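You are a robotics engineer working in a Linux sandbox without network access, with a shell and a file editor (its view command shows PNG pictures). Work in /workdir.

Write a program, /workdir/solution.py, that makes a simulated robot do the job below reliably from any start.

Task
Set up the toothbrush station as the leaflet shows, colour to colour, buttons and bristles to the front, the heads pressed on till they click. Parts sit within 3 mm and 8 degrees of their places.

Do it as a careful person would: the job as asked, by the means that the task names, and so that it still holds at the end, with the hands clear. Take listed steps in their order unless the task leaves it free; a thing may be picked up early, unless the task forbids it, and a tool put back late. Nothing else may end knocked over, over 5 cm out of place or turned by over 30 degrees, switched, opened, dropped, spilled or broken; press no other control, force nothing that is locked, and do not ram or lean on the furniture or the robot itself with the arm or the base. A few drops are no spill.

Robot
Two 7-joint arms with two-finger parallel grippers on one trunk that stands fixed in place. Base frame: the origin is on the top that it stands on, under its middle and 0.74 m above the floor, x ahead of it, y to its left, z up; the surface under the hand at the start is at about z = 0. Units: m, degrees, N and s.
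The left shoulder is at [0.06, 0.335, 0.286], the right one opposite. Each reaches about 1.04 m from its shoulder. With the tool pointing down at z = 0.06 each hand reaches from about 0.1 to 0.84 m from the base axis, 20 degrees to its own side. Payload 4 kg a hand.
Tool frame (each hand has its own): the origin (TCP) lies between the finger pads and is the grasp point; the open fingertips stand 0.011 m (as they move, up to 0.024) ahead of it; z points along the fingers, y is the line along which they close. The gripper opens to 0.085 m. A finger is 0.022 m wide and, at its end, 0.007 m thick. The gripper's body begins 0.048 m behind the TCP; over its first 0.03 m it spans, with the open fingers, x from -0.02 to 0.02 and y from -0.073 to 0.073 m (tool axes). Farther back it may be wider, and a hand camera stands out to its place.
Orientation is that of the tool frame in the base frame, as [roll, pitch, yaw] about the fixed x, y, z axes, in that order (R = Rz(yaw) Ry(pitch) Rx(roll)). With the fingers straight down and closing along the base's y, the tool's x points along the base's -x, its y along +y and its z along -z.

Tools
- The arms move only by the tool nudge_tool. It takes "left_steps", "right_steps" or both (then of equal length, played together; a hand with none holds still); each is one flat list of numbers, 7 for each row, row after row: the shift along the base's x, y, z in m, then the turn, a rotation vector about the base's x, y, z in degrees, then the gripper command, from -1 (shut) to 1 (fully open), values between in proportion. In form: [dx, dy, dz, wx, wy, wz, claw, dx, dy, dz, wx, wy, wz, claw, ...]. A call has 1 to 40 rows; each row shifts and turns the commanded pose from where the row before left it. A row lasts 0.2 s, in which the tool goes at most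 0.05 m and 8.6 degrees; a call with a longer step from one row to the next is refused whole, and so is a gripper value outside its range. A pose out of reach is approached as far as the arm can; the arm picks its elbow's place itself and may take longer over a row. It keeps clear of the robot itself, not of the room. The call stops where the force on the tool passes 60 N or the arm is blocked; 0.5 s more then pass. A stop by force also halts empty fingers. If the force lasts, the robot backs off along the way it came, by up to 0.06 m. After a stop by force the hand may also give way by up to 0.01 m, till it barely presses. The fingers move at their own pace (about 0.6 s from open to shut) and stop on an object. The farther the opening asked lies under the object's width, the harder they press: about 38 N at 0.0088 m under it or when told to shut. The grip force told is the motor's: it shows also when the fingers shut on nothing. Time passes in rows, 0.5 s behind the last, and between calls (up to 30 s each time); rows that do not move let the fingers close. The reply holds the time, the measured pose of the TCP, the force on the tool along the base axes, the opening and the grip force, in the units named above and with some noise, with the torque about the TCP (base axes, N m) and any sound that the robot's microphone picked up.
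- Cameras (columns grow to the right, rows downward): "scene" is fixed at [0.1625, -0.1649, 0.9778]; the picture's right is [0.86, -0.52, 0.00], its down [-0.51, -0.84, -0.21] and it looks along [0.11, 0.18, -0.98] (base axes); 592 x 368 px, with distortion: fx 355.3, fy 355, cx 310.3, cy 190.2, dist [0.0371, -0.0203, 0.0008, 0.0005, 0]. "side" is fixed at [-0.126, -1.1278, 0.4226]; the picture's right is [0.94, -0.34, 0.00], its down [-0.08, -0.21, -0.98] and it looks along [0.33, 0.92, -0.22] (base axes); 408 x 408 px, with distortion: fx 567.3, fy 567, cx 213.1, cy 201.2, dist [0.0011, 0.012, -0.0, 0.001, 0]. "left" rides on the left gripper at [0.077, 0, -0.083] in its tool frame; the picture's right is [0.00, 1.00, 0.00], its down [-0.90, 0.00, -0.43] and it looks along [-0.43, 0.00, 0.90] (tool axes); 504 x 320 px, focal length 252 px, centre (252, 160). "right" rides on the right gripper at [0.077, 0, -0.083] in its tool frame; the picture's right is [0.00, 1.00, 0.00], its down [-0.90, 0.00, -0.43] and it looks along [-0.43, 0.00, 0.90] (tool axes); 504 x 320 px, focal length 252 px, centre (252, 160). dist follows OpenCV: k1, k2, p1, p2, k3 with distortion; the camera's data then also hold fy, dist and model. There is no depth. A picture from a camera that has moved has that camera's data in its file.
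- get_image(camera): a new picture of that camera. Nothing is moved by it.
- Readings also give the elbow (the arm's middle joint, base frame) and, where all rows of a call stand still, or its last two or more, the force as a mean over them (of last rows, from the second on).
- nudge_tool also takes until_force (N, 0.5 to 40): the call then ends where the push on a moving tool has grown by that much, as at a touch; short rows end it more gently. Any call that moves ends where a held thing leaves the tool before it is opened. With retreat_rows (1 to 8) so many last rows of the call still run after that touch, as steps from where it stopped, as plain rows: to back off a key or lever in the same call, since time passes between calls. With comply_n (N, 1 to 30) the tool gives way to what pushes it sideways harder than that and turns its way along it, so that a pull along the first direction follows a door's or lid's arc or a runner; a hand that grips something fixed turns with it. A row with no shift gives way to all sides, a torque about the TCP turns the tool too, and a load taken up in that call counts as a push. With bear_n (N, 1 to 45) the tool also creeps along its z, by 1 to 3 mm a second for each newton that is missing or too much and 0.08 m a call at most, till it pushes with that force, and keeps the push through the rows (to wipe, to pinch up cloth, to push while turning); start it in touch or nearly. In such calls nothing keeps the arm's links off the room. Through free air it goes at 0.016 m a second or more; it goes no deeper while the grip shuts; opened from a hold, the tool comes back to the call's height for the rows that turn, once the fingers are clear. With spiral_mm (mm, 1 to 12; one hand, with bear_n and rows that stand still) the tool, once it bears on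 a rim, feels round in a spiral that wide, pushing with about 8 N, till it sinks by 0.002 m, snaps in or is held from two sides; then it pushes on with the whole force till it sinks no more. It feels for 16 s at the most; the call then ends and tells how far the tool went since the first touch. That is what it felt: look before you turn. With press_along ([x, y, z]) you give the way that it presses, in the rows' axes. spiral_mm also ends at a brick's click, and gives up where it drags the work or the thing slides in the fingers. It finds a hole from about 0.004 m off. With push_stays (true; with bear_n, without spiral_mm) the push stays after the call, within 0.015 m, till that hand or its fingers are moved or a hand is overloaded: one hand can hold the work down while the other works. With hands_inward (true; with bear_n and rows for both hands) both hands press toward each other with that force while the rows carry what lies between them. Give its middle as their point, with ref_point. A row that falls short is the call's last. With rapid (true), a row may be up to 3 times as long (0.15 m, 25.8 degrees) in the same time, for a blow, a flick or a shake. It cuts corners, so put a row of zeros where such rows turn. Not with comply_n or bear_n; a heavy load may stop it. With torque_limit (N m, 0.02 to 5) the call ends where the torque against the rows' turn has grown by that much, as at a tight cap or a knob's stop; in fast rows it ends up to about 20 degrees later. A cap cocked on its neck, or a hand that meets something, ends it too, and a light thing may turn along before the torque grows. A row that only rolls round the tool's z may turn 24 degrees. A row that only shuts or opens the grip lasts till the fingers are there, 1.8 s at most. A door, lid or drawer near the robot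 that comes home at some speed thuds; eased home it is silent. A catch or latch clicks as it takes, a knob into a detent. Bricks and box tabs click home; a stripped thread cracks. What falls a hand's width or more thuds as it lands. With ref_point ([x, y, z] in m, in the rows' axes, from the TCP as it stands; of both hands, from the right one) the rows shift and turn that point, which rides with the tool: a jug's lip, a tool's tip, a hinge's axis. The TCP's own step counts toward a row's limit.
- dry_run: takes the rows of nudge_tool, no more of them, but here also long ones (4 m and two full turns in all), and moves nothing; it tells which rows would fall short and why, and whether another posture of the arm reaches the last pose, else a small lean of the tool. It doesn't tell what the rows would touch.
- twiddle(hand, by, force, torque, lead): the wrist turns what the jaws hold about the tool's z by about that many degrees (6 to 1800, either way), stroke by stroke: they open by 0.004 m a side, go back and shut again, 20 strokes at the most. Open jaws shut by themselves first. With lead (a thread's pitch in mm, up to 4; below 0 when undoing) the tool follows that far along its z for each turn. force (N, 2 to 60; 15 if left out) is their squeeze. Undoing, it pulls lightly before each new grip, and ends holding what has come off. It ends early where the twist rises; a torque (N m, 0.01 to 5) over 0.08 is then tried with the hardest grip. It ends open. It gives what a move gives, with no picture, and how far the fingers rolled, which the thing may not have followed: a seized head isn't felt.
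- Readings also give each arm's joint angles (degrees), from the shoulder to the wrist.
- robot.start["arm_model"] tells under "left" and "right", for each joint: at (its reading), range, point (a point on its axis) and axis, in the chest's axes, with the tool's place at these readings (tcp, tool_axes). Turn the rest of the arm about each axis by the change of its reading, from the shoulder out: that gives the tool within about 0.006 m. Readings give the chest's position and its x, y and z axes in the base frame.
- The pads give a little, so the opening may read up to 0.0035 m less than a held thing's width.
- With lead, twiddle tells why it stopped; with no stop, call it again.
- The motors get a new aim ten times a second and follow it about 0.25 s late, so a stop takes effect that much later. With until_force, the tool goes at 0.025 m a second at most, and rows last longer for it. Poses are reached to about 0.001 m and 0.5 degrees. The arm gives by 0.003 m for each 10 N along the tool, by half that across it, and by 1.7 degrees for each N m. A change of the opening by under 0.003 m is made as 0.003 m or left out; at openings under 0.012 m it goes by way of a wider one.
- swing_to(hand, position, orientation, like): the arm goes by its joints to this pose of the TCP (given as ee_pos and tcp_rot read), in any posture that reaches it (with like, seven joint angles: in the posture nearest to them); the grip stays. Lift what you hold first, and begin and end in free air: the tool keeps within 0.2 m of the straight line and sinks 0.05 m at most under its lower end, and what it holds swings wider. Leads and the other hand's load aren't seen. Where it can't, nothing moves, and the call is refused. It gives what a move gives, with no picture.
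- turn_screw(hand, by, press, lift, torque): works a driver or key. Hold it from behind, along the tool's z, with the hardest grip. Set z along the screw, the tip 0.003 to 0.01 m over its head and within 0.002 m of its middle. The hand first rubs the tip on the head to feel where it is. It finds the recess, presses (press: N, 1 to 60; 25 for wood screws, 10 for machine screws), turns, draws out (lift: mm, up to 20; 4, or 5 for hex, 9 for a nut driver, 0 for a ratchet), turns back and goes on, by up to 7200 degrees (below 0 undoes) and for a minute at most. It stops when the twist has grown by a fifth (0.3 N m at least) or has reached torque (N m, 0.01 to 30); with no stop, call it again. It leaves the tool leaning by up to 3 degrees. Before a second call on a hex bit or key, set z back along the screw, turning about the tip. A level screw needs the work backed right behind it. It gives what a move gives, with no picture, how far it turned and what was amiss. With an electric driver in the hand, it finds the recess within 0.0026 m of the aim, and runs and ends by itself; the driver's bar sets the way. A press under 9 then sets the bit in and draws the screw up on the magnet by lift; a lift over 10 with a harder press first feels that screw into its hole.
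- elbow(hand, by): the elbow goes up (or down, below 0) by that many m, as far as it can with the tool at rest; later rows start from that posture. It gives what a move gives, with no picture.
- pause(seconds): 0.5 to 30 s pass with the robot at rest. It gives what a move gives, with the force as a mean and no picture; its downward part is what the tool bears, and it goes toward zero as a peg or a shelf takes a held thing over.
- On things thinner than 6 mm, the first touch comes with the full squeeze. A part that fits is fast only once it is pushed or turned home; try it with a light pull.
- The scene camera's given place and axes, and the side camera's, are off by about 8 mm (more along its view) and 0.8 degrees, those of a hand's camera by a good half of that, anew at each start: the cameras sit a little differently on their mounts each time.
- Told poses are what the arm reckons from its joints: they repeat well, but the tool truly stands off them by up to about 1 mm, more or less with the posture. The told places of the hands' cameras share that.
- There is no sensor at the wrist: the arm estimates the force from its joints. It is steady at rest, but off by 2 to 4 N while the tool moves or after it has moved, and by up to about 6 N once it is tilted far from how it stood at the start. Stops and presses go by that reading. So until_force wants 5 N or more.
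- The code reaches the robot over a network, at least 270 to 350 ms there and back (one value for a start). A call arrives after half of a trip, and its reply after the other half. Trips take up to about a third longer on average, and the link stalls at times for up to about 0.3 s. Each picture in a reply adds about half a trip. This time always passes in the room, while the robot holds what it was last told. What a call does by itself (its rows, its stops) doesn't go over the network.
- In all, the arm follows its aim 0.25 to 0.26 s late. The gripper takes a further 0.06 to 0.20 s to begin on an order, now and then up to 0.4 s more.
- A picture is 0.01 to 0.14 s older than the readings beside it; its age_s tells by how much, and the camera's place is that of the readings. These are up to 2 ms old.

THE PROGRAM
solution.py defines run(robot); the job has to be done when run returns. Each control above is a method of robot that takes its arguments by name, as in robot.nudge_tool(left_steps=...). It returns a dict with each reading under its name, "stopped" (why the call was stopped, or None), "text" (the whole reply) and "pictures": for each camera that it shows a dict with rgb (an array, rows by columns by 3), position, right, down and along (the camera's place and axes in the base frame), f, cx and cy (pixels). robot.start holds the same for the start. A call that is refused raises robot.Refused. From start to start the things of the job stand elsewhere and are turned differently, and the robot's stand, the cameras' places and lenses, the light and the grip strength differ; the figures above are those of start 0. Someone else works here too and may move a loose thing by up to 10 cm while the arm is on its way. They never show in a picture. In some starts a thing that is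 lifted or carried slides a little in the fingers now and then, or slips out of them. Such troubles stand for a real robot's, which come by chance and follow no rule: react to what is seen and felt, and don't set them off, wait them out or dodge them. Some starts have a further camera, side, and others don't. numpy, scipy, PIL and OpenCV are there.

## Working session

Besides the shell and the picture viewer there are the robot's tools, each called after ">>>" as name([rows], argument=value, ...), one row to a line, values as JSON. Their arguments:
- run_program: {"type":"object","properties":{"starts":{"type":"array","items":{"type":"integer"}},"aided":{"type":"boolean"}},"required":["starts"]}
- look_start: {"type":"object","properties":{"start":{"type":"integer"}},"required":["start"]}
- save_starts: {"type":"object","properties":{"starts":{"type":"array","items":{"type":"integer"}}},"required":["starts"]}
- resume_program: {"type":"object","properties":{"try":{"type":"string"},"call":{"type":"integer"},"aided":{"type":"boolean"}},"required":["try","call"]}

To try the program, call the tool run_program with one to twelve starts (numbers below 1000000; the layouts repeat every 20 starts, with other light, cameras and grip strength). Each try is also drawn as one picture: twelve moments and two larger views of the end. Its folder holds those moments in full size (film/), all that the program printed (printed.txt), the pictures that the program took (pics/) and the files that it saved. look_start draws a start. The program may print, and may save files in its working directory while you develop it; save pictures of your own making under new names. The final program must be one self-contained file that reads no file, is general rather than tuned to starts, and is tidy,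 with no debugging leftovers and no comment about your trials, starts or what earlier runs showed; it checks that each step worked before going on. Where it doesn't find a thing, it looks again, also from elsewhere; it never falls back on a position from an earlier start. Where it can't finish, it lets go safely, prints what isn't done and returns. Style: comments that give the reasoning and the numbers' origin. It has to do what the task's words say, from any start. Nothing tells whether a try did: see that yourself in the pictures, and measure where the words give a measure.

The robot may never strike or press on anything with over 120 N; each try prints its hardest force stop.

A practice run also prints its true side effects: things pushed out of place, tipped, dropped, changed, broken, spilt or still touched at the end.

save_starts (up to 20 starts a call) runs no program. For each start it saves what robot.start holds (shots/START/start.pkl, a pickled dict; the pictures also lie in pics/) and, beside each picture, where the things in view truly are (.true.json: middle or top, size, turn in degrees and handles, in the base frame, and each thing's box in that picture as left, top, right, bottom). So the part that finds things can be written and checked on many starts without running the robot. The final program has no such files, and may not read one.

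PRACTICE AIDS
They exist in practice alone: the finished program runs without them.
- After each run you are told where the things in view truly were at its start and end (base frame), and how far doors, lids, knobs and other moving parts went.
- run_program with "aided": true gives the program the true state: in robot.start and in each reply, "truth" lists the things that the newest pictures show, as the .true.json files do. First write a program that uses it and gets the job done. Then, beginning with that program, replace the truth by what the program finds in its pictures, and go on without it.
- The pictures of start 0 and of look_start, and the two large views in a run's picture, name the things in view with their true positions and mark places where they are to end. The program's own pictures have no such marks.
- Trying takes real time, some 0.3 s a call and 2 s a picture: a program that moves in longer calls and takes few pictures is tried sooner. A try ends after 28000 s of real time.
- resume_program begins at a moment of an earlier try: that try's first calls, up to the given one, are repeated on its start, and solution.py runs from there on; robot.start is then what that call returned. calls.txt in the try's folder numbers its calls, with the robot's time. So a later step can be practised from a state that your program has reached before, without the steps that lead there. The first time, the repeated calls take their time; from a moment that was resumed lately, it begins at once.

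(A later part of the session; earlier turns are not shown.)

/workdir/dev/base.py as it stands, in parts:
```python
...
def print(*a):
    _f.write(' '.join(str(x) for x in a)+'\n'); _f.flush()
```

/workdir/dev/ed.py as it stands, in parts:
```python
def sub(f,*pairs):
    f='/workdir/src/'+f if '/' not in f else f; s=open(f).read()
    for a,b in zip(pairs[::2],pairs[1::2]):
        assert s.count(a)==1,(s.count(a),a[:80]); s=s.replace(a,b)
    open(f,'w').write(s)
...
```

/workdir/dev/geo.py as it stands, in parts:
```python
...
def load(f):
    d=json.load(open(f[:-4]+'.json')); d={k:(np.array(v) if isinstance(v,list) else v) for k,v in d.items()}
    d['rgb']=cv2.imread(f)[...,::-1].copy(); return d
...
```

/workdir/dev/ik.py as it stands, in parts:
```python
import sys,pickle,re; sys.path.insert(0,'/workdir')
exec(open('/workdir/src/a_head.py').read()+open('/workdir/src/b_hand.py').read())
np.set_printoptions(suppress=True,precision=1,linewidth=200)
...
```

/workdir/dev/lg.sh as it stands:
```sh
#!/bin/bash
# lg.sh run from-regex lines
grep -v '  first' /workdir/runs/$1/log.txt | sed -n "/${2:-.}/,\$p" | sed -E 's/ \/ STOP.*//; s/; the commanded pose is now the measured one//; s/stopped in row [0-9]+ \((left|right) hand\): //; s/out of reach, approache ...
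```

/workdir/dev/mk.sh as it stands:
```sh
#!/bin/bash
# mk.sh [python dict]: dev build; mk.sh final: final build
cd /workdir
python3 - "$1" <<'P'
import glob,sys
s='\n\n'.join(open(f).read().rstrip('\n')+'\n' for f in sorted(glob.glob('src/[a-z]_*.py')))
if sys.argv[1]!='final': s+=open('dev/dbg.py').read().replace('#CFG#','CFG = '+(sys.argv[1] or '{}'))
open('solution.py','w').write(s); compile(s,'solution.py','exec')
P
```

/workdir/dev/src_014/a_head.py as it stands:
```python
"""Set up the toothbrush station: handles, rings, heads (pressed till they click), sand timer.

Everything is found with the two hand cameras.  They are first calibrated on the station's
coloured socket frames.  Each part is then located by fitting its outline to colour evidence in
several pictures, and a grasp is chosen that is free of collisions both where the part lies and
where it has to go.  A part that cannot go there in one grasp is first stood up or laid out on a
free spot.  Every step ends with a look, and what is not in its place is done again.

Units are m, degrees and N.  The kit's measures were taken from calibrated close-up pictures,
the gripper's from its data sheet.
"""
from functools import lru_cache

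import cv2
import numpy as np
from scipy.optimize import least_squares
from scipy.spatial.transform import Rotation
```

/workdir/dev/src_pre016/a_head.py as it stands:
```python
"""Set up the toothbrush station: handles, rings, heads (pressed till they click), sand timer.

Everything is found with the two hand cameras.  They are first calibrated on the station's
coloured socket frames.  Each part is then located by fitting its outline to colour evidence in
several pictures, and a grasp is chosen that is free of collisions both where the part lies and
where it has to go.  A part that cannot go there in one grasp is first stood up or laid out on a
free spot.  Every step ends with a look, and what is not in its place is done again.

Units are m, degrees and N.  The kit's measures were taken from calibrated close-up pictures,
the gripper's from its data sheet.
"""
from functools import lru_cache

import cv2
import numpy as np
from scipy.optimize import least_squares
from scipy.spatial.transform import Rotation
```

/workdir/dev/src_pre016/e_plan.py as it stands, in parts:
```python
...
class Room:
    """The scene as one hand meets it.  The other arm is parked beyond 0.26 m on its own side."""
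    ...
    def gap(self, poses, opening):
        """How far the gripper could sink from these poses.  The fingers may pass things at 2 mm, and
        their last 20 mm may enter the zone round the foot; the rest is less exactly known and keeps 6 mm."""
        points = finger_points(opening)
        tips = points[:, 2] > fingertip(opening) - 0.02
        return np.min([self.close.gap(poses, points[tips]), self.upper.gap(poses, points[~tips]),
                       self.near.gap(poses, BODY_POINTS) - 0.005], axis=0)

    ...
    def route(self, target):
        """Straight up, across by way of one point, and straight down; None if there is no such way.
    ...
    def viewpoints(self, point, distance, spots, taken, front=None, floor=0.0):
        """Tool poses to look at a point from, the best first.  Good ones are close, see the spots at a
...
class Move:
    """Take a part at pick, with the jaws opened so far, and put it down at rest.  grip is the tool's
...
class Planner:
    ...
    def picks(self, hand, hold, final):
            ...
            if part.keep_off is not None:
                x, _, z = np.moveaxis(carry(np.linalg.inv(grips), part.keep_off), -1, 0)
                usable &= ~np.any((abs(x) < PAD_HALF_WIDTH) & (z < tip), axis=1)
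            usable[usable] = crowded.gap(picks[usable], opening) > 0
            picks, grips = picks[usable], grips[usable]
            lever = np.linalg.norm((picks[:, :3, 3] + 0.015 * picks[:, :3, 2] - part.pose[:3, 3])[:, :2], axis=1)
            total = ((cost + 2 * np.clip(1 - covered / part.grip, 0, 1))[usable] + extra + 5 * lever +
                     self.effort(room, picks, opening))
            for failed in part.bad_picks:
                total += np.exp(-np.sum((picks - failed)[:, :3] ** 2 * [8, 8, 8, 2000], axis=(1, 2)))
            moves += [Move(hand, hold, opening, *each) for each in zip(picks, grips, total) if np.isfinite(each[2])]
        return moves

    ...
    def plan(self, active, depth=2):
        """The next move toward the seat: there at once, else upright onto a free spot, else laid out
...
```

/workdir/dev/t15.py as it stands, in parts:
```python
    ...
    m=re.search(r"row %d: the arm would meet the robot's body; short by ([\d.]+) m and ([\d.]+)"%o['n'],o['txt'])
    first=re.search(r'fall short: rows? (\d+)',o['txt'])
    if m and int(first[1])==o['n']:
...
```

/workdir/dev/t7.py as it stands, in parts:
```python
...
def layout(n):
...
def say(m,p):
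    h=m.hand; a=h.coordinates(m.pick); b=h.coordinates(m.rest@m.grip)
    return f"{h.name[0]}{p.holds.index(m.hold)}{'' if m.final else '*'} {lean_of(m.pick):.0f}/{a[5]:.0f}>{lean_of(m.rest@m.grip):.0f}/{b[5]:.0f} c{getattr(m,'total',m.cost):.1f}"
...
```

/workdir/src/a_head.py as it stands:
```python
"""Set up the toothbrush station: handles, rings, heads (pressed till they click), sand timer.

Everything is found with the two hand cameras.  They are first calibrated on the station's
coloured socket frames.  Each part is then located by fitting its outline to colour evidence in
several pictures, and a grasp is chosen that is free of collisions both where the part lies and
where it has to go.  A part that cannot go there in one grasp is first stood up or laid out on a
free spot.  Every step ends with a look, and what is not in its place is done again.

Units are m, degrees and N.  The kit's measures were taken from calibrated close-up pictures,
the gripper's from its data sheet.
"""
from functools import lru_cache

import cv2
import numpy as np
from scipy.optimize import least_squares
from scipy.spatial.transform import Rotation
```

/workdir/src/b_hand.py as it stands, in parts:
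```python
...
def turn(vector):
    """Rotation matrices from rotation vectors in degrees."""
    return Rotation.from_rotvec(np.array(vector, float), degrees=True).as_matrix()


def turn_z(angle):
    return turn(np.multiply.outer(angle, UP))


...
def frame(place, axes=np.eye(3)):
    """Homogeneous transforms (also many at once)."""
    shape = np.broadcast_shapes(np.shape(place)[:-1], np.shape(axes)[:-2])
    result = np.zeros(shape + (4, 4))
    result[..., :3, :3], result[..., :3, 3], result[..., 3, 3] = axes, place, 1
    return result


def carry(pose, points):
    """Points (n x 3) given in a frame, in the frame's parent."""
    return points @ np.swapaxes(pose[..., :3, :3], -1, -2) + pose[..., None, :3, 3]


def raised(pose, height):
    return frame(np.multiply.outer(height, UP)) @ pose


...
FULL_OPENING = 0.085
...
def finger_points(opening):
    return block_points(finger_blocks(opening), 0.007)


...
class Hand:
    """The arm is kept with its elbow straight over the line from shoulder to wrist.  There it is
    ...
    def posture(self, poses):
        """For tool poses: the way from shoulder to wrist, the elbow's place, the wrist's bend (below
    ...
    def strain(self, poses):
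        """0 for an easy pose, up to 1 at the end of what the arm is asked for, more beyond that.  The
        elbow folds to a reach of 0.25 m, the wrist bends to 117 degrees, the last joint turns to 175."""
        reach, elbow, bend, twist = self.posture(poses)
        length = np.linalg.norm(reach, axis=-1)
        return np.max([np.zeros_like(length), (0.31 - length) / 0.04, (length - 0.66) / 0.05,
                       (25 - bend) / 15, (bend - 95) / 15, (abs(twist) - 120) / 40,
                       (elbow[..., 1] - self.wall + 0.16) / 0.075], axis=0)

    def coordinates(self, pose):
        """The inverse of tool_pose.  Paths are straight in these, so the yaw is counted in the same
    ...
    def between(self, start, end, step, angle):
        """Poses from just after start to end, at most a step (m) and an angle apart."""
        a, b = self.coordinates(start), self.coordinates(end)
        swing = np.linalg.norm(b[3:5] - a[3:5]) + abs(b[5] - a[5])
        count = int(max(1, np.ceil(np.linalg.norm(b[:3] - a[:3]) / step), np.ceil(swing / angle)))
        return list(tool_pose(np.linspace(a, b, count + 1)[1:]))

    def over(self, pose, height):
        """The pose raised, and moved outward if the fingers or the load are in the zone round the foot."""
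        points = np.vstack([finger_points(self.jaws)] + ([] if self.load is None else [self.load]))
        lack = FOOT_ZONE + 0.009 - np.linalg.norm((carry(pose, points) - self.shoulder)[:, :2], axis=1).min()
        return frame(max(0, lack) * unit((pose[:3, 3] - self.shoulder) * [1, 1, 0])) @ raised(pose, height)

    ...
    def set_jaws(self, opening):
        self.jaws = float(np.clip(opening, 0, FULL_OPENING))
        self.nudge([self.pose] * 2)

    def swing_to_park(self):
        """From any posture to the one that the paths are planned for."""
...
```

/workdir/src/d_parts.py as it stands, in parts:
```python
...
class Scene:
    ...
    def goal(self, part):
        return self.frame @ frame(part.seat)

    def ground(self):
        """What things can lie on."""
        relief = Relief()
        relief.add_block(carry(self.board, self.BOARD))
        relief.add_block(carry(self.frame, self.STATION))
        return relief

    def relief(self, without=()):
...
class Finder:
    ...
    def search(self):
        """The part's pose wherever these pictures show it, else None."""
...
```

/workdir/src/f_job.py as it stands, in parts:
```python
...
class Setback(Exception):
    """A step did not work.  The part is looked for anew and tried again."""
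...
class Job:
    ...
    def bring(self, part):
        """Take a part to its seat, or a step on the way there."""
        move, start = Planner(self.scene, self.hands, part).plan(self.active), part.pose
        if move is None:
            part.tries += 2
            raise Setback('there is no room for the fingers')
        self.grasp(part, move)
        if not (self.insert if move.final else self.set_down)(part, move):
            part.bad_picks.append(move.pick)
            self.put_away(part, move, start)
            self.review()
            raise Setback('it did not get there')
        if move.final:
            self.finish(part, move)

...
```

```bash
cd /workdir; dev/lg.sh 016_start3 bearings 90 150; echo; dev/lg.sh 016_start8 bearings 200 150 | grep '!\|~\|^[0-9|]*s end\|insert\|press\|review'
```

```text
39|76s bearings True [0.2506191  0.02979529 0.03527459] [1.4 -1.3 -8.3 -0.9 -3.6 -1.8][229 224 217] [2.6 -2.3 -3.2 -1.8 -2.8 -5.7][245 228 220]
45|116s find pink l [320 254 84] t0 y-1 err[0.1 -0.5 0.0] Tt0 y-90.0 c0.97 v1.4
45|116s plan l hold0 final lean 0>0 yaw 179 cost -0.0 stop 0
50|132s grasp w27.4 F42 [320 254 84] t0 y-1 err[0.5 0.5 0.0] Tt1 y-90.0
52|137s load [250 -5 127] t0 y-0 err[0.2 -0.1 -0.7] Tt1 y-90.0 S [250.2 29.7] 0.2
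54|142s insert off [0.1 -0.6 0.0] F [2 0 0]
63|160s find pink l [251 -6 92] t0 y-2 err[0.7 -0.2 0.0] Tt0 y-89.0 c0.99 v1.1
70|175s find orange l [320 319 84] t0 y0 err[0.4 -0.7 -0.0] Tt0 y-90.0 c0.90 v1.5
70|175s plan l hold0 final lean 5>5 yaw 180 cost 0.0 stop 0
76|191s grasp w26.6 F42 [321 320 84] t0 y0 err[0.9 -0.2 -0.0] Tt0 y-90.0
78|195s load [250 45 128] t0 y0 err[0.1 -0.9 -0.4] Tt0 y-90.0 S [250.3 29.5] 0.1
80|201s insert off [0.4 -0.0 0.1] F [-0 -1 1]
89|218s find orange l [251 46 92] t0 y-0 err[1.0 -0.9 0.0] Tt0 y-90.0 c0.97 v1.0
96|234s find blue l [320 189 84] t0 y0 err[0.1 -0.6 0.0] Tt0 y-90.0 c0.96 v1.5
96|234s plan l hold0 final lean 0>0 yaw 180 cost 0.1 stop 0
102|250s grasp w26.6 F42 [320 189 84] t0 y0 err[0.1 -0.8 0.0] Tt0 y-90.0
104|253s load [249 97 128] t0 y-0 err[-0.2 -0.6 0.4] Tt0 y-90.0 S [250.5 29.4] 0.2
106|258s insert off [0.4 0.4 0.2] F [0 0 0]
115|275s find blue l [251 97 92] t0 y2 err[0.5 -0.8 0.0] Tt0 y-90.0 c0.94 v1.2
122|292s find pink ring l [168 289 13] t0 err[0.6 -0.1 -0.5] Tt0 y171.0 c1.00 v2.0
122|292s plan l hold0 final lean 30>30 yaw 162 cost 1.2 stop 0
127|306s grasp w18.9 F46 [168 289 13] t0 err[0.7 -0.1 -0.5] Tt0 y171.0
129|312s load [251 -7 191] t0 err[0.7 -0.5 0.2] Tt0 y174.0 S [250.5 29.4] 0.2
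131|319s insert off [-0.1 0.4 -0.2] F [1 -0 2]
141|337s find orange ring l [175 118 13] t0 err[0.4 -0.2 -0.5] Tt0 y105.0 c0.97 v2.0
141|337s plan r hold0 final lean 0>0 yaw 379 cost 0.2 stop 0
150|364s grasp w18.9 F40 [175 118 13] t0 err[0.5 0.0 -0.5] Tt0 y105.0
152|368s load [251 46 192] t0 err[1.1 0.6 0.2] Tt0 y85.0 S [250.5 29.4] 0.2
154|374s insert off [-0.1 1.4 -0.3] F [0 0 0]
169|406s find blue ring l [99 399 4] t0 err[1.1 0.3 -0.5] Tt0 y-4.0 c0.95 v2.0
169|406s plan l hold0 final lean 45>45 yaw 200 cost 2.5 stop 0
177|423s grasp w17.8 F38 [99 399 4] t0 err[0.9 -0.7 -0.5] Tt0 y-4.0
179|430s load [250 97 192] t0 err[-0.0 -0.5 0.5] Tt0 y-8.0 S [250.5 29.4] 0.2
181|437s insert off [0.1 0.5 0.5] F [0 1 3]
190|456s find HEAD pink l [315 -135 44] t0 y-1 err[-0.3 -0.4 0.0] Tt0 y-90.0 c0.91 v2.0
190|456s plan l hold0 final lean 0>0 yaw -1 cost -0.0 stop 0
197|474s grasp w11.1 F48 [315 -135 44] t0 y-1 err[-0.4 -0.2 0.0] Tt0 y-93.0
199|478s load [250 -7 222] t0 y0 err[-1.4 -0.7 0.1] Tt0 y-92.0 S [250.5 29.4] 0.2
201|483s insert off [0.1 -0.8 8.4] F [-0 1 1]
202|487s   ~moved pink brush [252 -8 92] by 3 t2
202|487s   ~moved pink brush ring [252 -11 148] by 5 t1
202|487s   nudge_tool heard: snap
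202|487s press off [2.6 -4.2 -3.3] F [-0 -0 1]
214|514s find HEAD orange r [316 -195 44] t0 y1 err[0.3 -0.5 -0.0] Tt0 y-90.0 c0.89 v2.0
214|514s plan r hold0 final lean 0>0 yaw 181 cost -0.0 stop 0
219|528s grasp w11.1 F48 [316 -195 44] t0 y1 err[0.5 -0.2 -0.0] Tt0 y-90.0
221|533s load [250 45 221] t0 y0 err[-0.8 0.2 0.0] Tt0 y-90.0 S [250.5 29.4] 0.2
223|538s insert off [0.6 0.6 9.6] F [1 1 1]
224|542s   ~moved orange brush ring [251 48 148] by 2 t1
224|542s   nudge_tool heard: snap
224|542s press off [3.1 2.6 -2.4] F [0 1 1]
234|563s find HEAD blue r [316 -255 44] t0 y2 err[0.3 -0.6 0.0] Tt0 y-90.0 c0.86 v2.0
234|563s plan r hold0 final lean 5>5 yaw 182 cost 0.0 stop 0
239|576s grasp w11.1 F48 [316 -256 44] t0 y2 err[0.5 -0.6 0.0] Tt0 y-89.0
241|584s load [250 98 221] t0 y1 err[-0.9 -0.1 0.0] Tt1 y-91.0 S [250.5 29.4] 0.2
243|588s insert off [0.6 0.3 8.9] F [-1 1 -1]
244|593s   ~moved blue brush ring [252 100 148] by 3 t1
244|593s   nudge_tool heard: snap
244|593s press off [3.0 2.2 0.0] F [-1 0 1]
252|607s find sand timer r [181 -245 47] t0 err[0.4 -0.0 -0.0] Tt0 y-173.0 c0.73 v2.0
252|607s plan r hold0 final lean 25>25 yaw 209 cost 0.4 stop 0
257|620s grasp w24.1 F41 [181 -245 47] t0 err[0.2 -0.4 -0.0] Tt1 y-172.0
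259|625s load [250 -53 90] t0 err[-0.0 0.8 -0.3] Tt1 y114.0 S [250.5 29.4] 0.2
261|631s insert off [-0.5 0.4 -0.0] F [-1 0 1]
270|649s find sand timer r [251 -54 55] t0 err[-0.0 -0.8 -0.0] Tt0 y114.0 c0.74 v1.4
277|662s station [250.5 29.4] 0.2
277|662s station [250.5 29.4] 0.2
277|662s review 1111111111
278|667s end pics 62 elbows 10 max elbow y-wall -0.110 real 599s cpu 107

54|154s insert off [0.2 0.3 0.0] F [0 1 1]
81|215s insert off [-0.1 -0.8 3.7] F [0 1 2]
106|274s insert off [-0.3 -0.3 2.8] F [1 0 2]
133|340s insert off [0.2 -0.1 -0.1] F [-1 1 2]
150|380s insert off [0.0 0.2 -0.1] F [-1 -0 -0]
170|429s insert off [-0.4 0.1 -0.5] F [2 0 2]
189|474s insert off [0.2 0.5 6.1] F [0 2 1]
190|479s   ~moved pink brush [302 -54 95] by 4 t2
190|479s   ~moved pink brush ring [303 -53 150] by 3 t1
190|479s press off [3.0 2.8 -3.1] F [-2 2 -1]
192|481s   ~moved pink brush ring [300 -57 147] by 2 t0
209|524s insert off [-0.3 -0.7 10.1] F [-2 -0 -1]
210|529s   ~moved orange brush [302 -2 92] by 4 t2
210|529s   ~moved orange brush ring [303 -1 148] by 3 t1
210|529s press off [3.3 1.8 -2.4] F [0 2 -1]
229|575s insert off [0.4 0.4 10.1] F [-2 1 -2]
230|579s   ~moved blue brush [302 50 92] by 3 t2
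230|579s   ~moved blue brush ring [303 51 148] by 4 t1
230|579s press off [3.5 2.0 -1.0] F [-2 1 -0]
266|674s ! nudge_tool it sank and bears again, or is held from two sides
266|674s insert off [1.3 -1.5 0.0] F [-0 4 -1]
283|710s review 1111111111
284|714s end pics 65 elbows 6 max elbow y-wall -0.216 real 640s cpu 112
```

```bash
cd /workdir; dev/mk.sh final; wc -l solution.py; cp -r src dev/src_017
```

```text
1617 solution.py
```

>>> run_program(starts=[62])

```text
start 62: the program ran to its end; ended at 890 s after 351 calls; force stops 0; side effects: none; picture: runs/017_start62/film.png
truly, at the start (base frame, m): blue brush handle middle [0.37, 0.19, 0.084], turned -90.0 degrees; blue brush ring middle [0.147, 0.225, 0.005], turned 173.0 degrees; orange brush handle middle [0.37, 0.32, 0.084], turned -90.0 degrees; orange brush ring middle [0.147, 0.15, 0.005], turned -23.0 degrees; pink brush handle middle [0.37, 0.255, 0.084], turned -90.0 degrees; pink brush ring middle [0.222, 0.084, 0.014], turned 47.0 degrees; sand timer middle [0.126, -0.131, 0.012], turned 89.0 degrees; sonic brush head middle [0.362, -0.135, 0.044], turned -90.0 degrees; sonic brush head middle [0.362, -0.195, 0.044], turned -90.0 degrees; sonic brush head middle [0.362, -0.255, 0.044], turned -90.0 degrees; toothbrush leaflet middle [0.576, 0.059, 0.133], turned -88.0 degrees; toothbrush station middle [0.3, 0.03, 0.021], turned -90.0 degrees; green work board middle [0.31, 0.03, 0.012], turned -90.0 degrees
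truly, at the end (base frame, m): blue brush handle middle [0.301, 0.098, 0.092], turned -90.0 degrees; blue brush ring middle [0.301, 0.098, 0.147], turned 171.0 degrees; orange brush handle middle [0.3, 0.046, 0.092], turned -89.0 degrees; orange brush ring middle [0.301, 0.046, 0.147], turned -26.0 degrees; pink brush handle middle [0.3, -0.006, 0.092], turned -89.0 degrees; pink brush ring middle [0.3, -0.006, 0.147], turned 54.0 degrees; sand timer middle [0.126, -0.131, 0.012], turned 89.0 degrees; sonic brush head middle [0.297, -0.006, 0.187], turned -91.0 degrees; sonic brush head middle [0.298, 0.046, 0.187], turned -90.0 degrees; sonic brush head middle [0.298, 0.098, 0.187], turned -88.0 degrees
sand timer: the hand did not get over it
sand timer: the hand did not get over it
sand timer: the hand did not get over it
sand timer: the hand did not get over it
sand timer: the hand did not get over it
sand timer: the hand did not get over it
sand timer: the hand did not get over it
sand timer: the hand did not get over it
sand timer: the hand did not get over it
sand timer: the hand did not get over it
sand timer: the hand did not get over it
sand timer: the hand did not get over it
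Not done: sand timer
```

```bash
cd /workdir; tail -n +232 runs/017_start62/calls.txt | awk '{printf "%s:%s:%s ", $1,$2,substr($4,1,3)}' | cut -c1-1500; echo; ls runs/017_start62/pics | tail -8; cat dev/off.py; cat > dev/t21.py <<'EOF'
exec(open('/workdir/dev/t7.py').read().split("if __name__")[0])
sc=layout(2); H=[Hand(Rb,'left'),Hand(Rb,'right')]; H[0].wall=sc.wall
for p in sc.parts[:-1]: p.pose=sc.goal(p)
p=sc.timer; print(p.pose.round(3))
for flip in (0,180):
  p.pose=p.pose@frame([0,0,0],turn([flip,0,0]))
  m=Planner(sc,H,p).plan(H[1]); print(say(m,p)); hand=m.hand; hand.jaws=m.opening
  lowest = carry(m.pick, finger_points(m.opening))[:, 2].min()
  height = carry(p.pose, p.hull)[:, 2].max() + 0.02 - lowest
  tgt=hand.over(m.pick,height); print(hand.coordinates(m.pick).round(3),hand.coordinates(tgt).round(3),hand.strain(tgt))
  R=Room(sc,hand)
  for vp in Room(sc,hand,[p]).viewpoints(p.pose[:3,3],.19+.7*.038,p.pose[None,:3,3],[])[:6]:
    hand.pose=vp; r=R.route(tgt); print(hand.coordinates(vp).round(2), None if r is None else [x[:3,3].round(2) for x in r])
EOF
OMP_NUM_THREADS=1 python3 dev/t21.py
```

```text
232:599.5:nud 233:603.1:nud 234:605.1:nud 235:605.5:get 236:610.2:nud 237:613.1:nud 238:614.5:nud 239:614.8:get 240:622.6:nud 241:625.2:nud 242:626.7:nud 243:631.5:nud 244:634.0:nud 245:635.7:nud 246:636.1:get 247:640.9:nud 248:642.8:nud 249:644.2:nud 250:644.6:get 251:649.2:nud 252:652.1:nud 253:654.5:nud 254:656.1:nud 255:656.6:get 256:661.7:nud 257:663.9:elb 258:666.2:nud 259:668.3:nud 260:668.8:get 261:673.2:nud 262:675.5:nud 263:677.5:nud 264:679.2:nud 265:679.7:get 266:684.5:nud 267:686.4:nud 268:687.7:nud 269:688.1:get 270:693.0:nud 271:697.0:nud 272:698.9:nud 273:700.6:nud 274:701.0:get 275:706.0:nud 276:708.6:elb 277:709.9:nud 278:710.5:get 279:715.1:nud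 280:717.8:nud 281:719.8:nud 282:721.5:nud 283:722.0:get 284:726.8:nud 285:728.7:nud 286:730.0:nud 287:730.5:get 288:735.1:nud 289:738.1:nud 290:740.4:nud 291:742.1:nud 292:742.5:get 293:747.5:nud 294:750.0:elb 295:751.4:nud 296:751.8:get 297:756.7:nud 298:761.4:nud 299:763.6:nud 300:765.5:nud 301:765.9:get 302:770.8:nud 303:772.9:nud 304:774.2:nud 305:774.6:get 306:779.2:nud 307:782.0:nud 308:784.1:nud 309:785.9:nud 310:786.4:get 311:791.5:nud 312:794.0:elb 313:795.3:nud 314:795.7:get 315:800.5:nud 316:806.5:nud 317:809.1:nud 318:810.9:nud 319:811.3:get 320:816.1:nud 321:818.0:nud 322:819.3:nud 323:819.7:get 324:824.6:nud 325:826.5:nud 326:828.3:nud 327:830.1:nud 328:830.6:get 329:835.8:nud 330:837.8:elb 331:839.1:nud 332:839.6:get 333:844.6:nud 334:849.7:nud 335:852.0:nud 336:853.7:nud 337:854.1:get 338:859.0:nud 33

383_left.json
383_left.png
388_left.json
388_left.png
393_left.json
393_left.png
397_left.json
397_left.png
import sys,pickle,glob,time,os
exec(''.join(open(f).read() for f in sorted(glob.glob('/workdir/src/[a-z]_*.py'))))
np.set_printoptions(suppress=True,linewidth=220,precision=2)
class FH:
    def __init__(s,n): s.name=n; s.mount=np.zeros(6); s.white=np.array([225.,215,198])
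def loadset(f,cal=True):
    D=pickle.load(open(f,'rb')); H={n:FH(n) for n in('left','right')}; V=[]
    for d in D['views']:
        h=H[d['hand']]; h.pose=d['pose']; h.opening=d['opening']; v=View(h,d['pic']); v.tag=d['tag']; V.append(v)
    if cal:
        c=pickle.load(open(f[:-8]+'cal.pkl','rb'))
        for n in H: H[n].mount,H[n].white,H[n].station=c[n]
    return D,H,V
[[ 0.    0.   -1.    0.13]
 [ 0.    1.    0.   -0.13]
 [ 1.    0.    0.    0.01]
 [ 0.    0.    0.    1.  ]]
l0 52/173>40/30 c1.8
[  0.08  -0.13   0.03  10.96 -50.44 172.97] [  0.08  -0.13   0.07  10.96 -50.44 172.97] 0.19810971811950004
[  0.14  -0.12   0.12   0.     0.   220.  ] [array([ 0.14, -0.12,  0.13]), array([ 0.08, -0.13,  0.08]), array([ 0.08, -0.13,  0.07])]
[  0.14  -0.13   0.12   0.     0.   200.  ] [array([ 0.14, -0.13,  0.13]), array([ 0.08, -0.13,  0.08]), array([ 0.08, -0.13,  0.07])]
[  0.14  -0.13   0.12   0.     0.   180.  ] [array([ 0.14, -0.13,  0.13]), array([ 0.08, -0.13,  0.08]), array([ 0.08, -0.13,  0.07])]
[  0.14  -0.14   0.12   0.     0.   160.  ] [array([ 0.14, -0.14,  0.13]), array([ 0.08, -0.13,  0.08]), array([ 0.08, -0.13,  0.07])]
[  0.16  -0.14   0.12  10.61  10.61 220.  ] [array([ 0.16, -0.14,  0.13]), array([ 0.08, -0.13,  0.08]), array([ 0.08, -0.13,  0.07])]
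[  0.16  -0.12   0.12   0.    15.   240.  ] [array([ 0.16, -0.12,  0.13]), array([ 0.08, -0.13,  0.08]), array([ 0.08, -0.13,  0.07])]
l0 45/-0>45/30 c1.6
[ 0.17 -0.13  0.03  0.   45.   -0.  ] [ 0.17 -0.13  0.07  0.   45.   -0.  ] 0.6153591158137985
[  0.14  -0.12   0.12   0.     0.   220.  ] [array([ 0.14, -0.12,  0.13]), array([ 0.17, -0.13,  0.09]), array([ 0.17, -0.13,  0.07])]
[  0.14  -0.13   0.12   0.     0.   200.  ] [array([ 0.14, -0.13,  0.13]), array([ 0.17, -0.13,  0.09]), array([ 0.17, -0.13,  0.07])]
[  0.14  -0.13   0.12   0.     0.   180.  ] [array([ 0.14, -0.13,  0.13]), array([ 0.17, -0.13,  0.09]), array([ 0.17, -0.13,  0.07])]
[  0.14  -0.14   0.12   0.     0.   160.  ] [array([ 0.14, -0.14,  0.13]), array([ 0.17, -0.13,  0.09]), array([ 0.17, -0.13,  0.07])]
[  0.16  -0.14   0.12  10.61  10.61 220.  ] [array([ 0.16, -0.14,  0.13]), array([ 0.17, -0.13,  0.09]), array([ 0.17, -0.13,  0.07])]
[  0.16  -0.12   0.12   0.    15.   240.  ] [array([ 0.16, -0.12,  0.13]), array([ 0.17, -0.13,  0.09]), array([ 0.17, -0.13,  0.07])]
```

View /workdir/runs/017_start62/film.png

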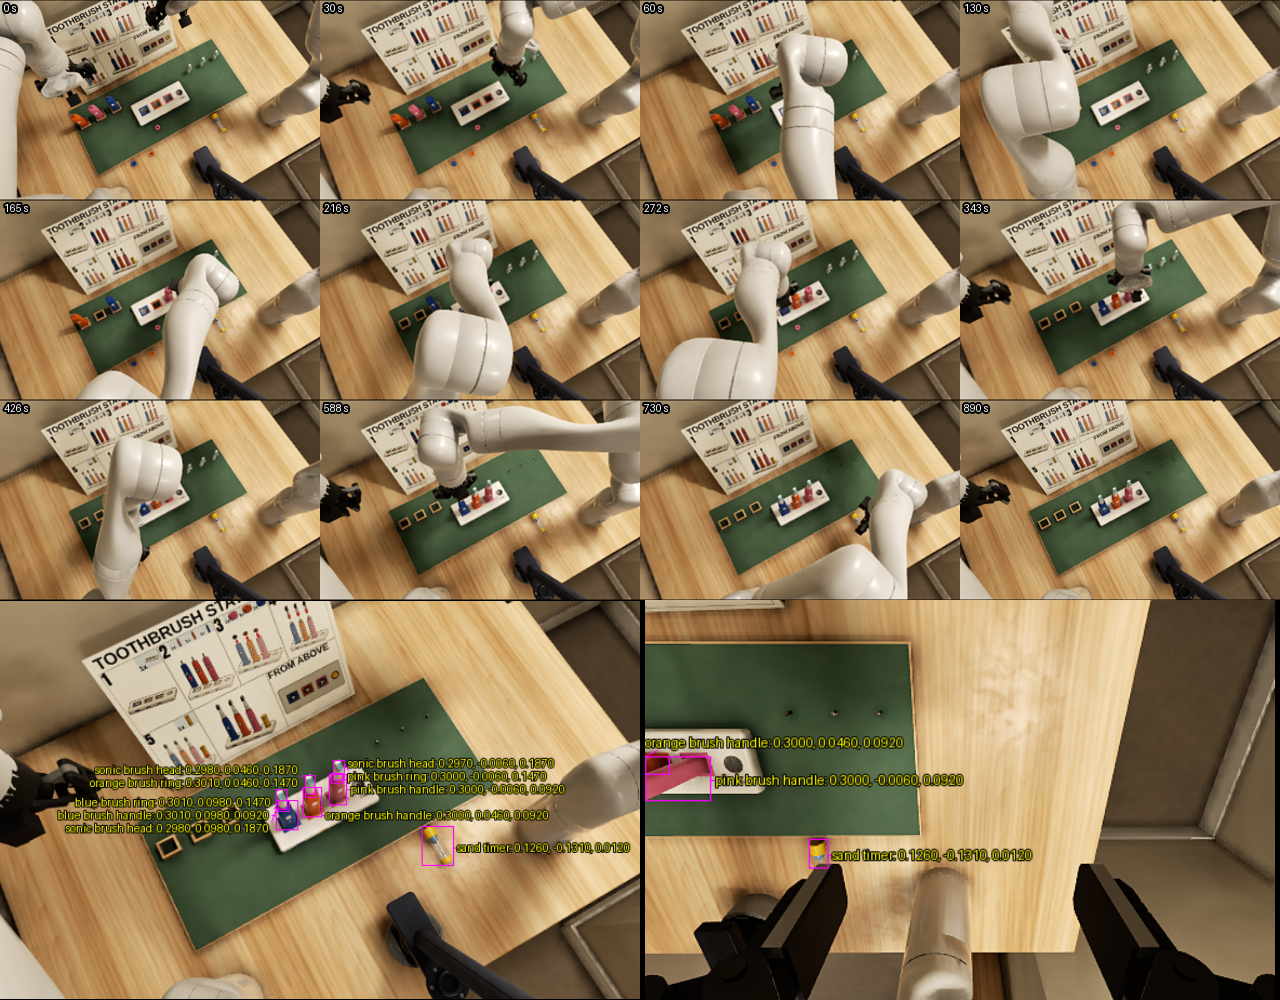

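```bash
cd /workdir; tail -n 45 runs/015_start3/solution.py | cut -c1-220; head -c 1500 runs/015_start3/log.txt 2>/dev/null || head -c 1500 runs/015_start3/printed.txt
```

```text
    missing = job.run()
    job.park()
    print('Not done: ' + ', '.join(missing) if missing else 'The station is set up.')


def run(robot):
    import pickle
    rng = np.random.default_rng(0); out = []; trims = []
    H = [Hand(robot, 'left'), Hand(robot, 'right')]
    for h in H: h.swing_to_park()
    h = H[0]
    def rows(poses):
        steps = []
        for last, pose in zip([h.pose, *poses], poses):
            spin = Rotation.from_matrix(pose[:3, :3] @ last[:3, :3].T).as_rotvec(degrees=True)
            steps += [*(pose[:3, 3] - last[:3, 3]), *spin, 2 * h.jaws / FULL_OPENING - 1]
        return [float(v) for v in steps]
    for jaws, n in ((0.03, 330), (0.085, 90)):
        h.set_jaws(jaws); k = 0
        while k < n:
            mast = k % 4 == 3
            c = np.array([0, 0]) if mast else np.array([.06, .335])
            b = rng.uniform(-60, 60) if mast else rng.uniform(-80, 80); z = rng.choice([.015, .015, .06, .12, .2, .28]); lean = rng.uniform(0 if mast else 15, 60); ld = b + rng.uniform(-100, 100)
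            yaw = rng.uniform(0, 360); d = np.array([np.cos(np.radians(b)), np.sin(np.radians(b))])
            lv = lean * np.array([-np.sin(np.radians(ld)), np.cos(np.radians(ld))])
            P = [tool_pose([*(c + r * d), z, *lv, yaw]) for r in (0.22, 0.09, 0.03)]
            if max(h.strain(P[0]), h.strain(P[1])) > 1: continue
            k += 1
            path = h.between(h.pose, P[0], 0.15, 30) + [P[2]]
            try: txt = robot.dry_run(left_steps=rows(path))['text']
            except robot.Refused as e: txt = 'REFUSED ' + str(e)
            out.append(dict(jaws=jaws, P=P, n=len(path), txt=txt, mast=mast))
    pickle.dump(out, open('probe.pkl', 'wb'))
    h.set_jaws(0.03)
    def err(t): return np.r_[(h.pose[:3, 3] - t[:3, 3]) * 1e3, Rotation.from_matrix(h.pose[:3, :3] @ t[:3, :3].T).as_rotvec(degrees=True)].round(2).tolist()
    for i in range(10):
        t = tool_pose([rng.uniform(.28, .36), rng.uniform(0, .25), .26, *rng.uniform(-15, 15, 2), rng.uniform(90, 230)])
        h.move(raised(t, .03), t); e = [err(t)]
        for j in range(4):
            if i % 2: h.nudge(h.between(h.pose, t, .01, 4))
            else: h.nudge([frame(t[:3, 3], h.pose[:3, :3])])
            e.append(err(t))
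        h.nudge([h.pose] * 2); e.append(err(t))
        trims.append(e)
    pickle.dump(trims, open('trims.pkl', 'wb'))
```

```bash
cd /workdir; cat > /tmp/e2.py <<'EOF'
exec(open('/workdir/dev/ed.py').read())
sub('b_hand.py',
"""elbow folds to a reach of 0.25 m, the wrist bends to 117 degrees, the last joint turns to 175.\"\"\"
        reach, elbow, bend, twist = self.posture(poses)
        length = np.linalg.norm(reach, axis=-1)
""","""elbow folds to a reach of 0.25 m, the wrist bends to 117 degrees, the last joint turns to 175.
        The links have to pass 0.1 m in front of the camera mast, which stands at the origin.\"\"\"
        reach, elbow, bend, twist = self.posture(poses)
        length = np.linalg.norm(reach, axis=-1)
        inmost = self.shoulder + reach / np.maximum(1, -reach[..., 1:2] / self.shoulder[1])  # up to the middle
        from_mast = np.maximum(inmost[..., 0], inmost[..., 1] * self.side)
""",
"""(elbow[..., 1] - self.wall + 0.16) / 0.075], axis=0)""","""(elbow[..., 1] - self.wall + 0.16) / 0.075, (0.14 - from_mast) / 0.04], axis=0)""")
sub('e_plan.py',
"""            for failed in part.bad_picks:
                total += np.exp(-np.sum((picks - failed)[:, :3] ** 2 * [8, 8, 8, 2000], axis=(1, 2)))
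            moves += [Move(hand, hold, opening, *each) for each in zip(picks, grips, total) if np.isfinite(each[2])]
""","""            # Grasps like one that failed (to about 25 degrees and 30 mm) cost more, and like two are out.
            failed = sum(np.exp(-np.sum((picks - pick)[:, :3] ** 2 * [2.5, 2.5, 2.5, 1000], axis=(1, 2)))
                         for pick in part.bad_picks)
            total += np.where(failed < 1.05, failed, np.inf)
            moves += [Move(hand, hold, opening, *each) for each in zip(picks, grips, total) if np.isfinite(each[2])]
""")
sub('f_job.py',
"""            part.tries += 2
            raise Setback('there is no room for the fingers')
        self.grasp""","""            part.tries, part.bad_picks = part.tries + 2, []
            raise Setback('there is no room for the fingers')
        self.grasp""",
"""            if move is None:
                raise Setback('there is no room for the fingers')
""","""            if move is None:
                part.bad_picks = []
                raise Setback('there is no room for the fingers')
""")
EOF
python3 /tmp/e2.py; OMP_NUM_THREADS=1 python3 dev/t21.py | grep '^[lr]'
cat > dev/t22.py <<'EOF'
# random drops: plans and routes
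exec(open('/workdir/dev/t7.py').read().split("if __name__")[0])
seed=int(sys.argv[1]); N=int(sys.argv[2]); rng=np.random.default_rng(seed+int(sys.argv[3]) if len(sys.argv)>3 else seed); out=[]
def drop(sc,p):
    while True:
        R=turn_z(rng.uniform(0,360))
        lying=rng.random()<(0.25 if isinstance(p,Ring) else 0.9)
        if lying: R=R@turn([0,90,0])@turn_z(rng.choice([0,90,180,270]) if isinstance(p,Handle) else rng.choice([90,180,270,rng.uniform(0,360)]))
        S=sc.station; q=frame([rng.uniform(.08,S[0]+.13),S[1]+rng.uniform(-.36,.36),0],R); q=raised(q,-sc.ground().gap(q,p.hull))
        w=carry(q,p.skin); g=sc.ground().height(w)
        if sc.relief([p]).gap(q,p.skin)>-.0005 and np.ptp(g)<.002: return q
for i in range(N):
    n=int(rng.integers(20)); sc=layout(n); H=[Hand(Rb,'left'),Hand(Rb,'right')]; H[0].wall=sc.wall; k=int(rng.choice([0,1,2,3,4,5,6,7,8,9,9,9]))
    for p in sc.parts[:k]: p.pose=sc.goal(p)
    p=sc.parts[k]; p.pose=drop(sc,p); act=H[int(rng.integers(2))]; t0=time.time(); rec=dict(n=n,k=k,pose=p.pose.copy(),moves=[]); txt=[]
    for j in range(4):
        m=Planner(sc,H,p).plan(act)
        if m is None: txt.append('NONE'); break
        act=h=m.hand; h.pose=h.park; h.jaws=m.opening
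        height=carry(p.pose,p.hull)[:,2].max()+.02-carry(m.pick,finger_points(m.opening))[:,2].min()
        a=Room(sc,h).route(h.over(m.pick,height))
        h.pose=m.pick; h.jaws=m.hold.width; h.load=carry(np.linalg.inv(m.grip),p.skin[::7])
        b=Room(sc,h,[p]).route(h.over(m.rest@m.grip,p.entry+.02 if m.final else m.stop+.012)); h.load=None
        txt.append(say(m,p)+(' NOROUTE1' if a is None else '')+(' NOROUTE2' if b is None else '')); p.pose=m.rest
        if a and b: rec['moves'].append(dict(hand=h.name,a=a+[m.pick],b=b+[raised(m.rest@m.grip,m.stop)],opening=m.opening,width=m.hold.width))
        h.pose=h.park
        if m.final: break
    rec['txt']=txt; out.append(rec)
    print(n,p.name,rec['pose'][:3,3].round(3).tolist(),rec['pose'][:3,2].round(2),f'{time.time()-t0:.0f}s',' | '.join(txt),flush=True)
pickle.dump(out,open(f'/workdir/dev/drops{seed}.pkl','wb'))
EOF
cat dev/p2.sh; (OMP_NUM_THREADS=1 timeout 560 python3 dev/t22.py 0 110 > /tmp/d0.txt & OMP_NUM_THREADS=1 timeout 560 python3 dev/t22.py 1 110 > /tmp/d1.txt; wait); cat /tmp/d[01].txt | wc -l; grep -h 'NO' /tmp/d[01].txt | cut -c1-170
```

```text
r0 40/360>50/315 c1.4
r0 40/180>50/315 c0.9
#!/bin/bash
# run a script twice in parallel with 0 / 1 as first argument
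cd /workdir; s=$1; shift
(OMP_NUM_THREADS=1 python3 dev/$s 0 "$@" > /tmp/a0 2>&1 & OMP_NUM_THREADS=1 python3 dev/$s 1 "$@" > /tmp/a1 2>&1; wait); cat /tmp/a0 /tmp/a1
220
2 orange handle [0.23, -0.232, 0.02] [0.62 0.79 0.  ] 2s l0* 35/52>55/210 c0.8 NOROUTE2 | r0 10/210>10/360 c0.3
5 head for the pink handle [0.113, -0.306, 0.013] [-0.53  0.84  0.  ] 0s NONE
7 blue ring [0.406, -0.282, 0.018] [-0.96  0.27  0.  ] 1s NONE
6 head for the blue handle [0.321, -0.12, 0.046] [ 0.06 -1.    0.  ] 0s NONE
17 orange handle [0.103, -0.26, 0.013] [-0.58  0.81  0.  ] 0s NONE
8 blue handle [0.093, 0.22, 0.011] [-0.72 -0.7   0.  ] 0s NONE
5 pink ring [0.155, -0.354, 0.004] [0. 0. 1.] 1s NONE
10 head for the pink handle [0.385, -0.004, 0.016] [-1.    0.02  0.  ] 5s NONE
0 sand timer [0.231, 0.209, 0.021] [-0.96 -0.27  0.  ] 4s r0* 15/196>15/226 c0.3 | l2 47/220>45/180 c3.1 NOROUTE2
16 head for the blue handle [0.253, -0.083, 0.016] [ 0.65 -0.76  0.  ] 0s NONE
6 head for the orange handle [0.245, -0.065, 0.022] [-0.01  1.    0.  ] 0s NONE
8 head for the pink handle [0.406, 0.188, 0.016] [ 0.01 -1.    0.  ] 0s NONE
8 sand timer [0.126, 0.245, 0.012] [-0.81  0.58  0.  ] 3s l1* 30/146>30/86 c1.2 | l0 41/268>50/-0 c1.4 NOROUTE2
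11 pink ring [0.124, -0.326, 0.004] [0. 0. 1.] 1s NONE
```

```bash
cd /workdir; cat > dev/mkprobe.py <<'EOF'
import pickle,glob,json,numpy as np
M=[]
for s in (0,1):
    for i,r in enumerate(pickle.load(open(f'/workdir/dev/drops{s}.pkl','rb'))):
        for j,m in enumerate(r['moves']): M.append(dict(id=f"{s}.{i}.{j} L{r['n']} k{r['k']}",hand=m['hand'],a=np.round(m['a'],5).tolist(),b=np.round(m['b'],5).tolist(),opening=m['opening'],width=m['width']))
src=open('/workdir/src/a_head.py').read()+open('/workdir/src/b_hand.py').read()+'\nM='+json.dumps(M)+'''
def run(robot):
    import pickle
    H = {n: Hand(robot, n) for n in ('left', 'right')}; out = []
    for h in H.values(): h.swing_to_park(); h.set_jaws(0.03)
    for m in M:
        h = H[m['hand']]; path = [np.array(p) for p in m['a'] + m['b']]
        for step, ang in ((.06, 12), (.1, 20), (.15, 30), (.25, 45)):
            poses = []; marks = []
            for a, b in zip([h.pose] + path, path): poses += h.between(a, b, step, ang); marks.append(len(poses))
            if len(poses) <= 40: break
        steps = []
        for last, pose in zip([h.pose, *poses], poses):
            spin = Rotation.from_matrix(pose[:3, :3] @ last[:3, :3].T).as_rotvec(degrees=True)
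            steps += [*(pose[:3, 3] - last[:3, 3]), *spin, 2 * m['opening'] / FULL_OPENING - 1]
        try: txt = robot.dry_run(**{h.name + '_steps': [float(v) for v in steps]})['text']
        except robot.Refused as e: txt = 'REFUSED ' + str(e)
        out.append(dict(m, poses=poses, marks=marks, txt=txt))
    pickle.dump(out, open('probe.pkl', 'wb'))
'''
open('/workdir/solution.py','w').write(src); print(len(M))
EOF
python3 dev/mkprobe.py
```

```text
355
```

>>> run_program(starts=[3], aided=true)

```text
start 3: the program ran to its end; ended at 128 s after 361 calls; force stops 0; side effects: none; picture: runs/018_start3/film.png
truly, at the start (base frame, m): blue brush handle middle [0.32, 0.19, 0.084], turned -90.0 degrees; blue brush ring middle [0.098, 0.399, 0.005], turned -4.0 degrees; orange brush handle middle [0.32, 0.32, 0.084], turned -90.0 degrees; orange brush ring middle [0.175, 0.118, 0.014], turned 105.0 degrees; pink brush handle middle [0.32, 0.255, 0.084], turned -90.0 degrees; pink brush ring middle [0.167, 0.289, 0.014], turned 171.0 degrees; sand timer middle [0.181, -0.245, 0.047], turned -173.0 degrees; sonic brush head middle [0.312, -0.135, 0.044], turned -90.0 degrees; sonic brush head middle [0.312, -0.195, 0.044], turned -90.0 degrees; sonic brush head middle [0.312, -0.255, 0.044], turned -90.0 degrees; toothbrush leaflet middle [0.534, 0.024, 0.133], turned -90.0 degrees; toothbrush station middle [0.25, 0.03, 0.021], turned -90.0 degrees; green work board middle [0.26, 0.03, 0.012], turned -90.0 degrees
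truly, at the end (base frame, m): blue brush handle middle [0.32, 0.19, 0.084], turned -90.0 degrees; blue brush ring middle [0.098, 0.399, 0.005], turned -4.0 degrees; orange brush handle middle [0.32, 0.32, 0.084], turned -90.0 degrees; orange brush ring middle [0.175, 0.118, 0.014], turned 105.0 degrees; pink brush handle middle [0.32, 0.255, 0.084], turned -90.0 degrees; pink brush ring middle [0.167, 0.289, 0.014], turned 171.0 degrees; sand timer middle [0.181, -0.245, 0.047], turned -173.0 degrees; sonic brush head middle [0.312, -0.135, 0.044], turned -90.0 degrees; sonic brush head middle [0.312, -0.195, 0.044], turned -90.0 degrees; sonic brush head middle [0.312, -0.255, 0.044], turned -90.0 degrees
```

```bash
cd /workdir; cat > dev/t23.py <<'EOF'
exec(open('/workdir/dev/t7.py').read().split("if __name__")[0])
from collections import Counter
O=pickle.load(open(sys.argv[1],'rb')); H={n:Hand(Rb,n) for n in('left','right')}
C=Counter(re.sub(r'[-\d.]+','#',o['txt'])[:110] for o in O)
for t,c in C.most_common(8): print(c,repr(t))
ok=C.most_common(1)[0][0]
for o in O:
    if re.sub(r'[-\d.]+','#',o['txt'])[:110]!=ok:
        h=H[o['hand']]; r=re.search(r'rows? (\d+)',o['txt']); i=int(r[1])-1 if r else 0; P=o['poses'][i]; reach,el,bend,tw=h.posture(P)
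        print(o['id'],o['hand'][0],'row',i+1,o['marks'],len(o['a']),h.coordinates(P).round(2),'wrist',(reach+h.shoulder).round(2),f'len {np.linalg.norm(reach):.2f} bend {bend:.0f} tw {tw:.0f}','|',o['txt'].replace('\n',' ')[:int(sys.argv[2])])
EOF
python3 dev/t23.py runs/018_start3/probe.pkl 200 | cut -c1-380 | head -40
```

```text
355 'every row is in reach'
```

```bash
cd /workdir; dev/mk.sh "dict(keep=1,limit=1500)"; cp -r src dev/src_019; cat > dev/odd.sh <<'EOF'
#!/bin/bash
# odd.sh RUN... : only the unusual lines
for r in "$@"; do echo "== $r"; /workdir/dev/lg.sh $r bearings 2000 ${W:-150} | awk '/press off/{skip=0} {print}' | grep '!\|~\|s end\|ASIDE' | grep -v '~moved [a-z]* brush\( ring\)\? .* by [2-5] t[0-3]$' | head -${N:-25}; done
EOF
chmod +x dev/odd.sh
```

```text
(no output)
```

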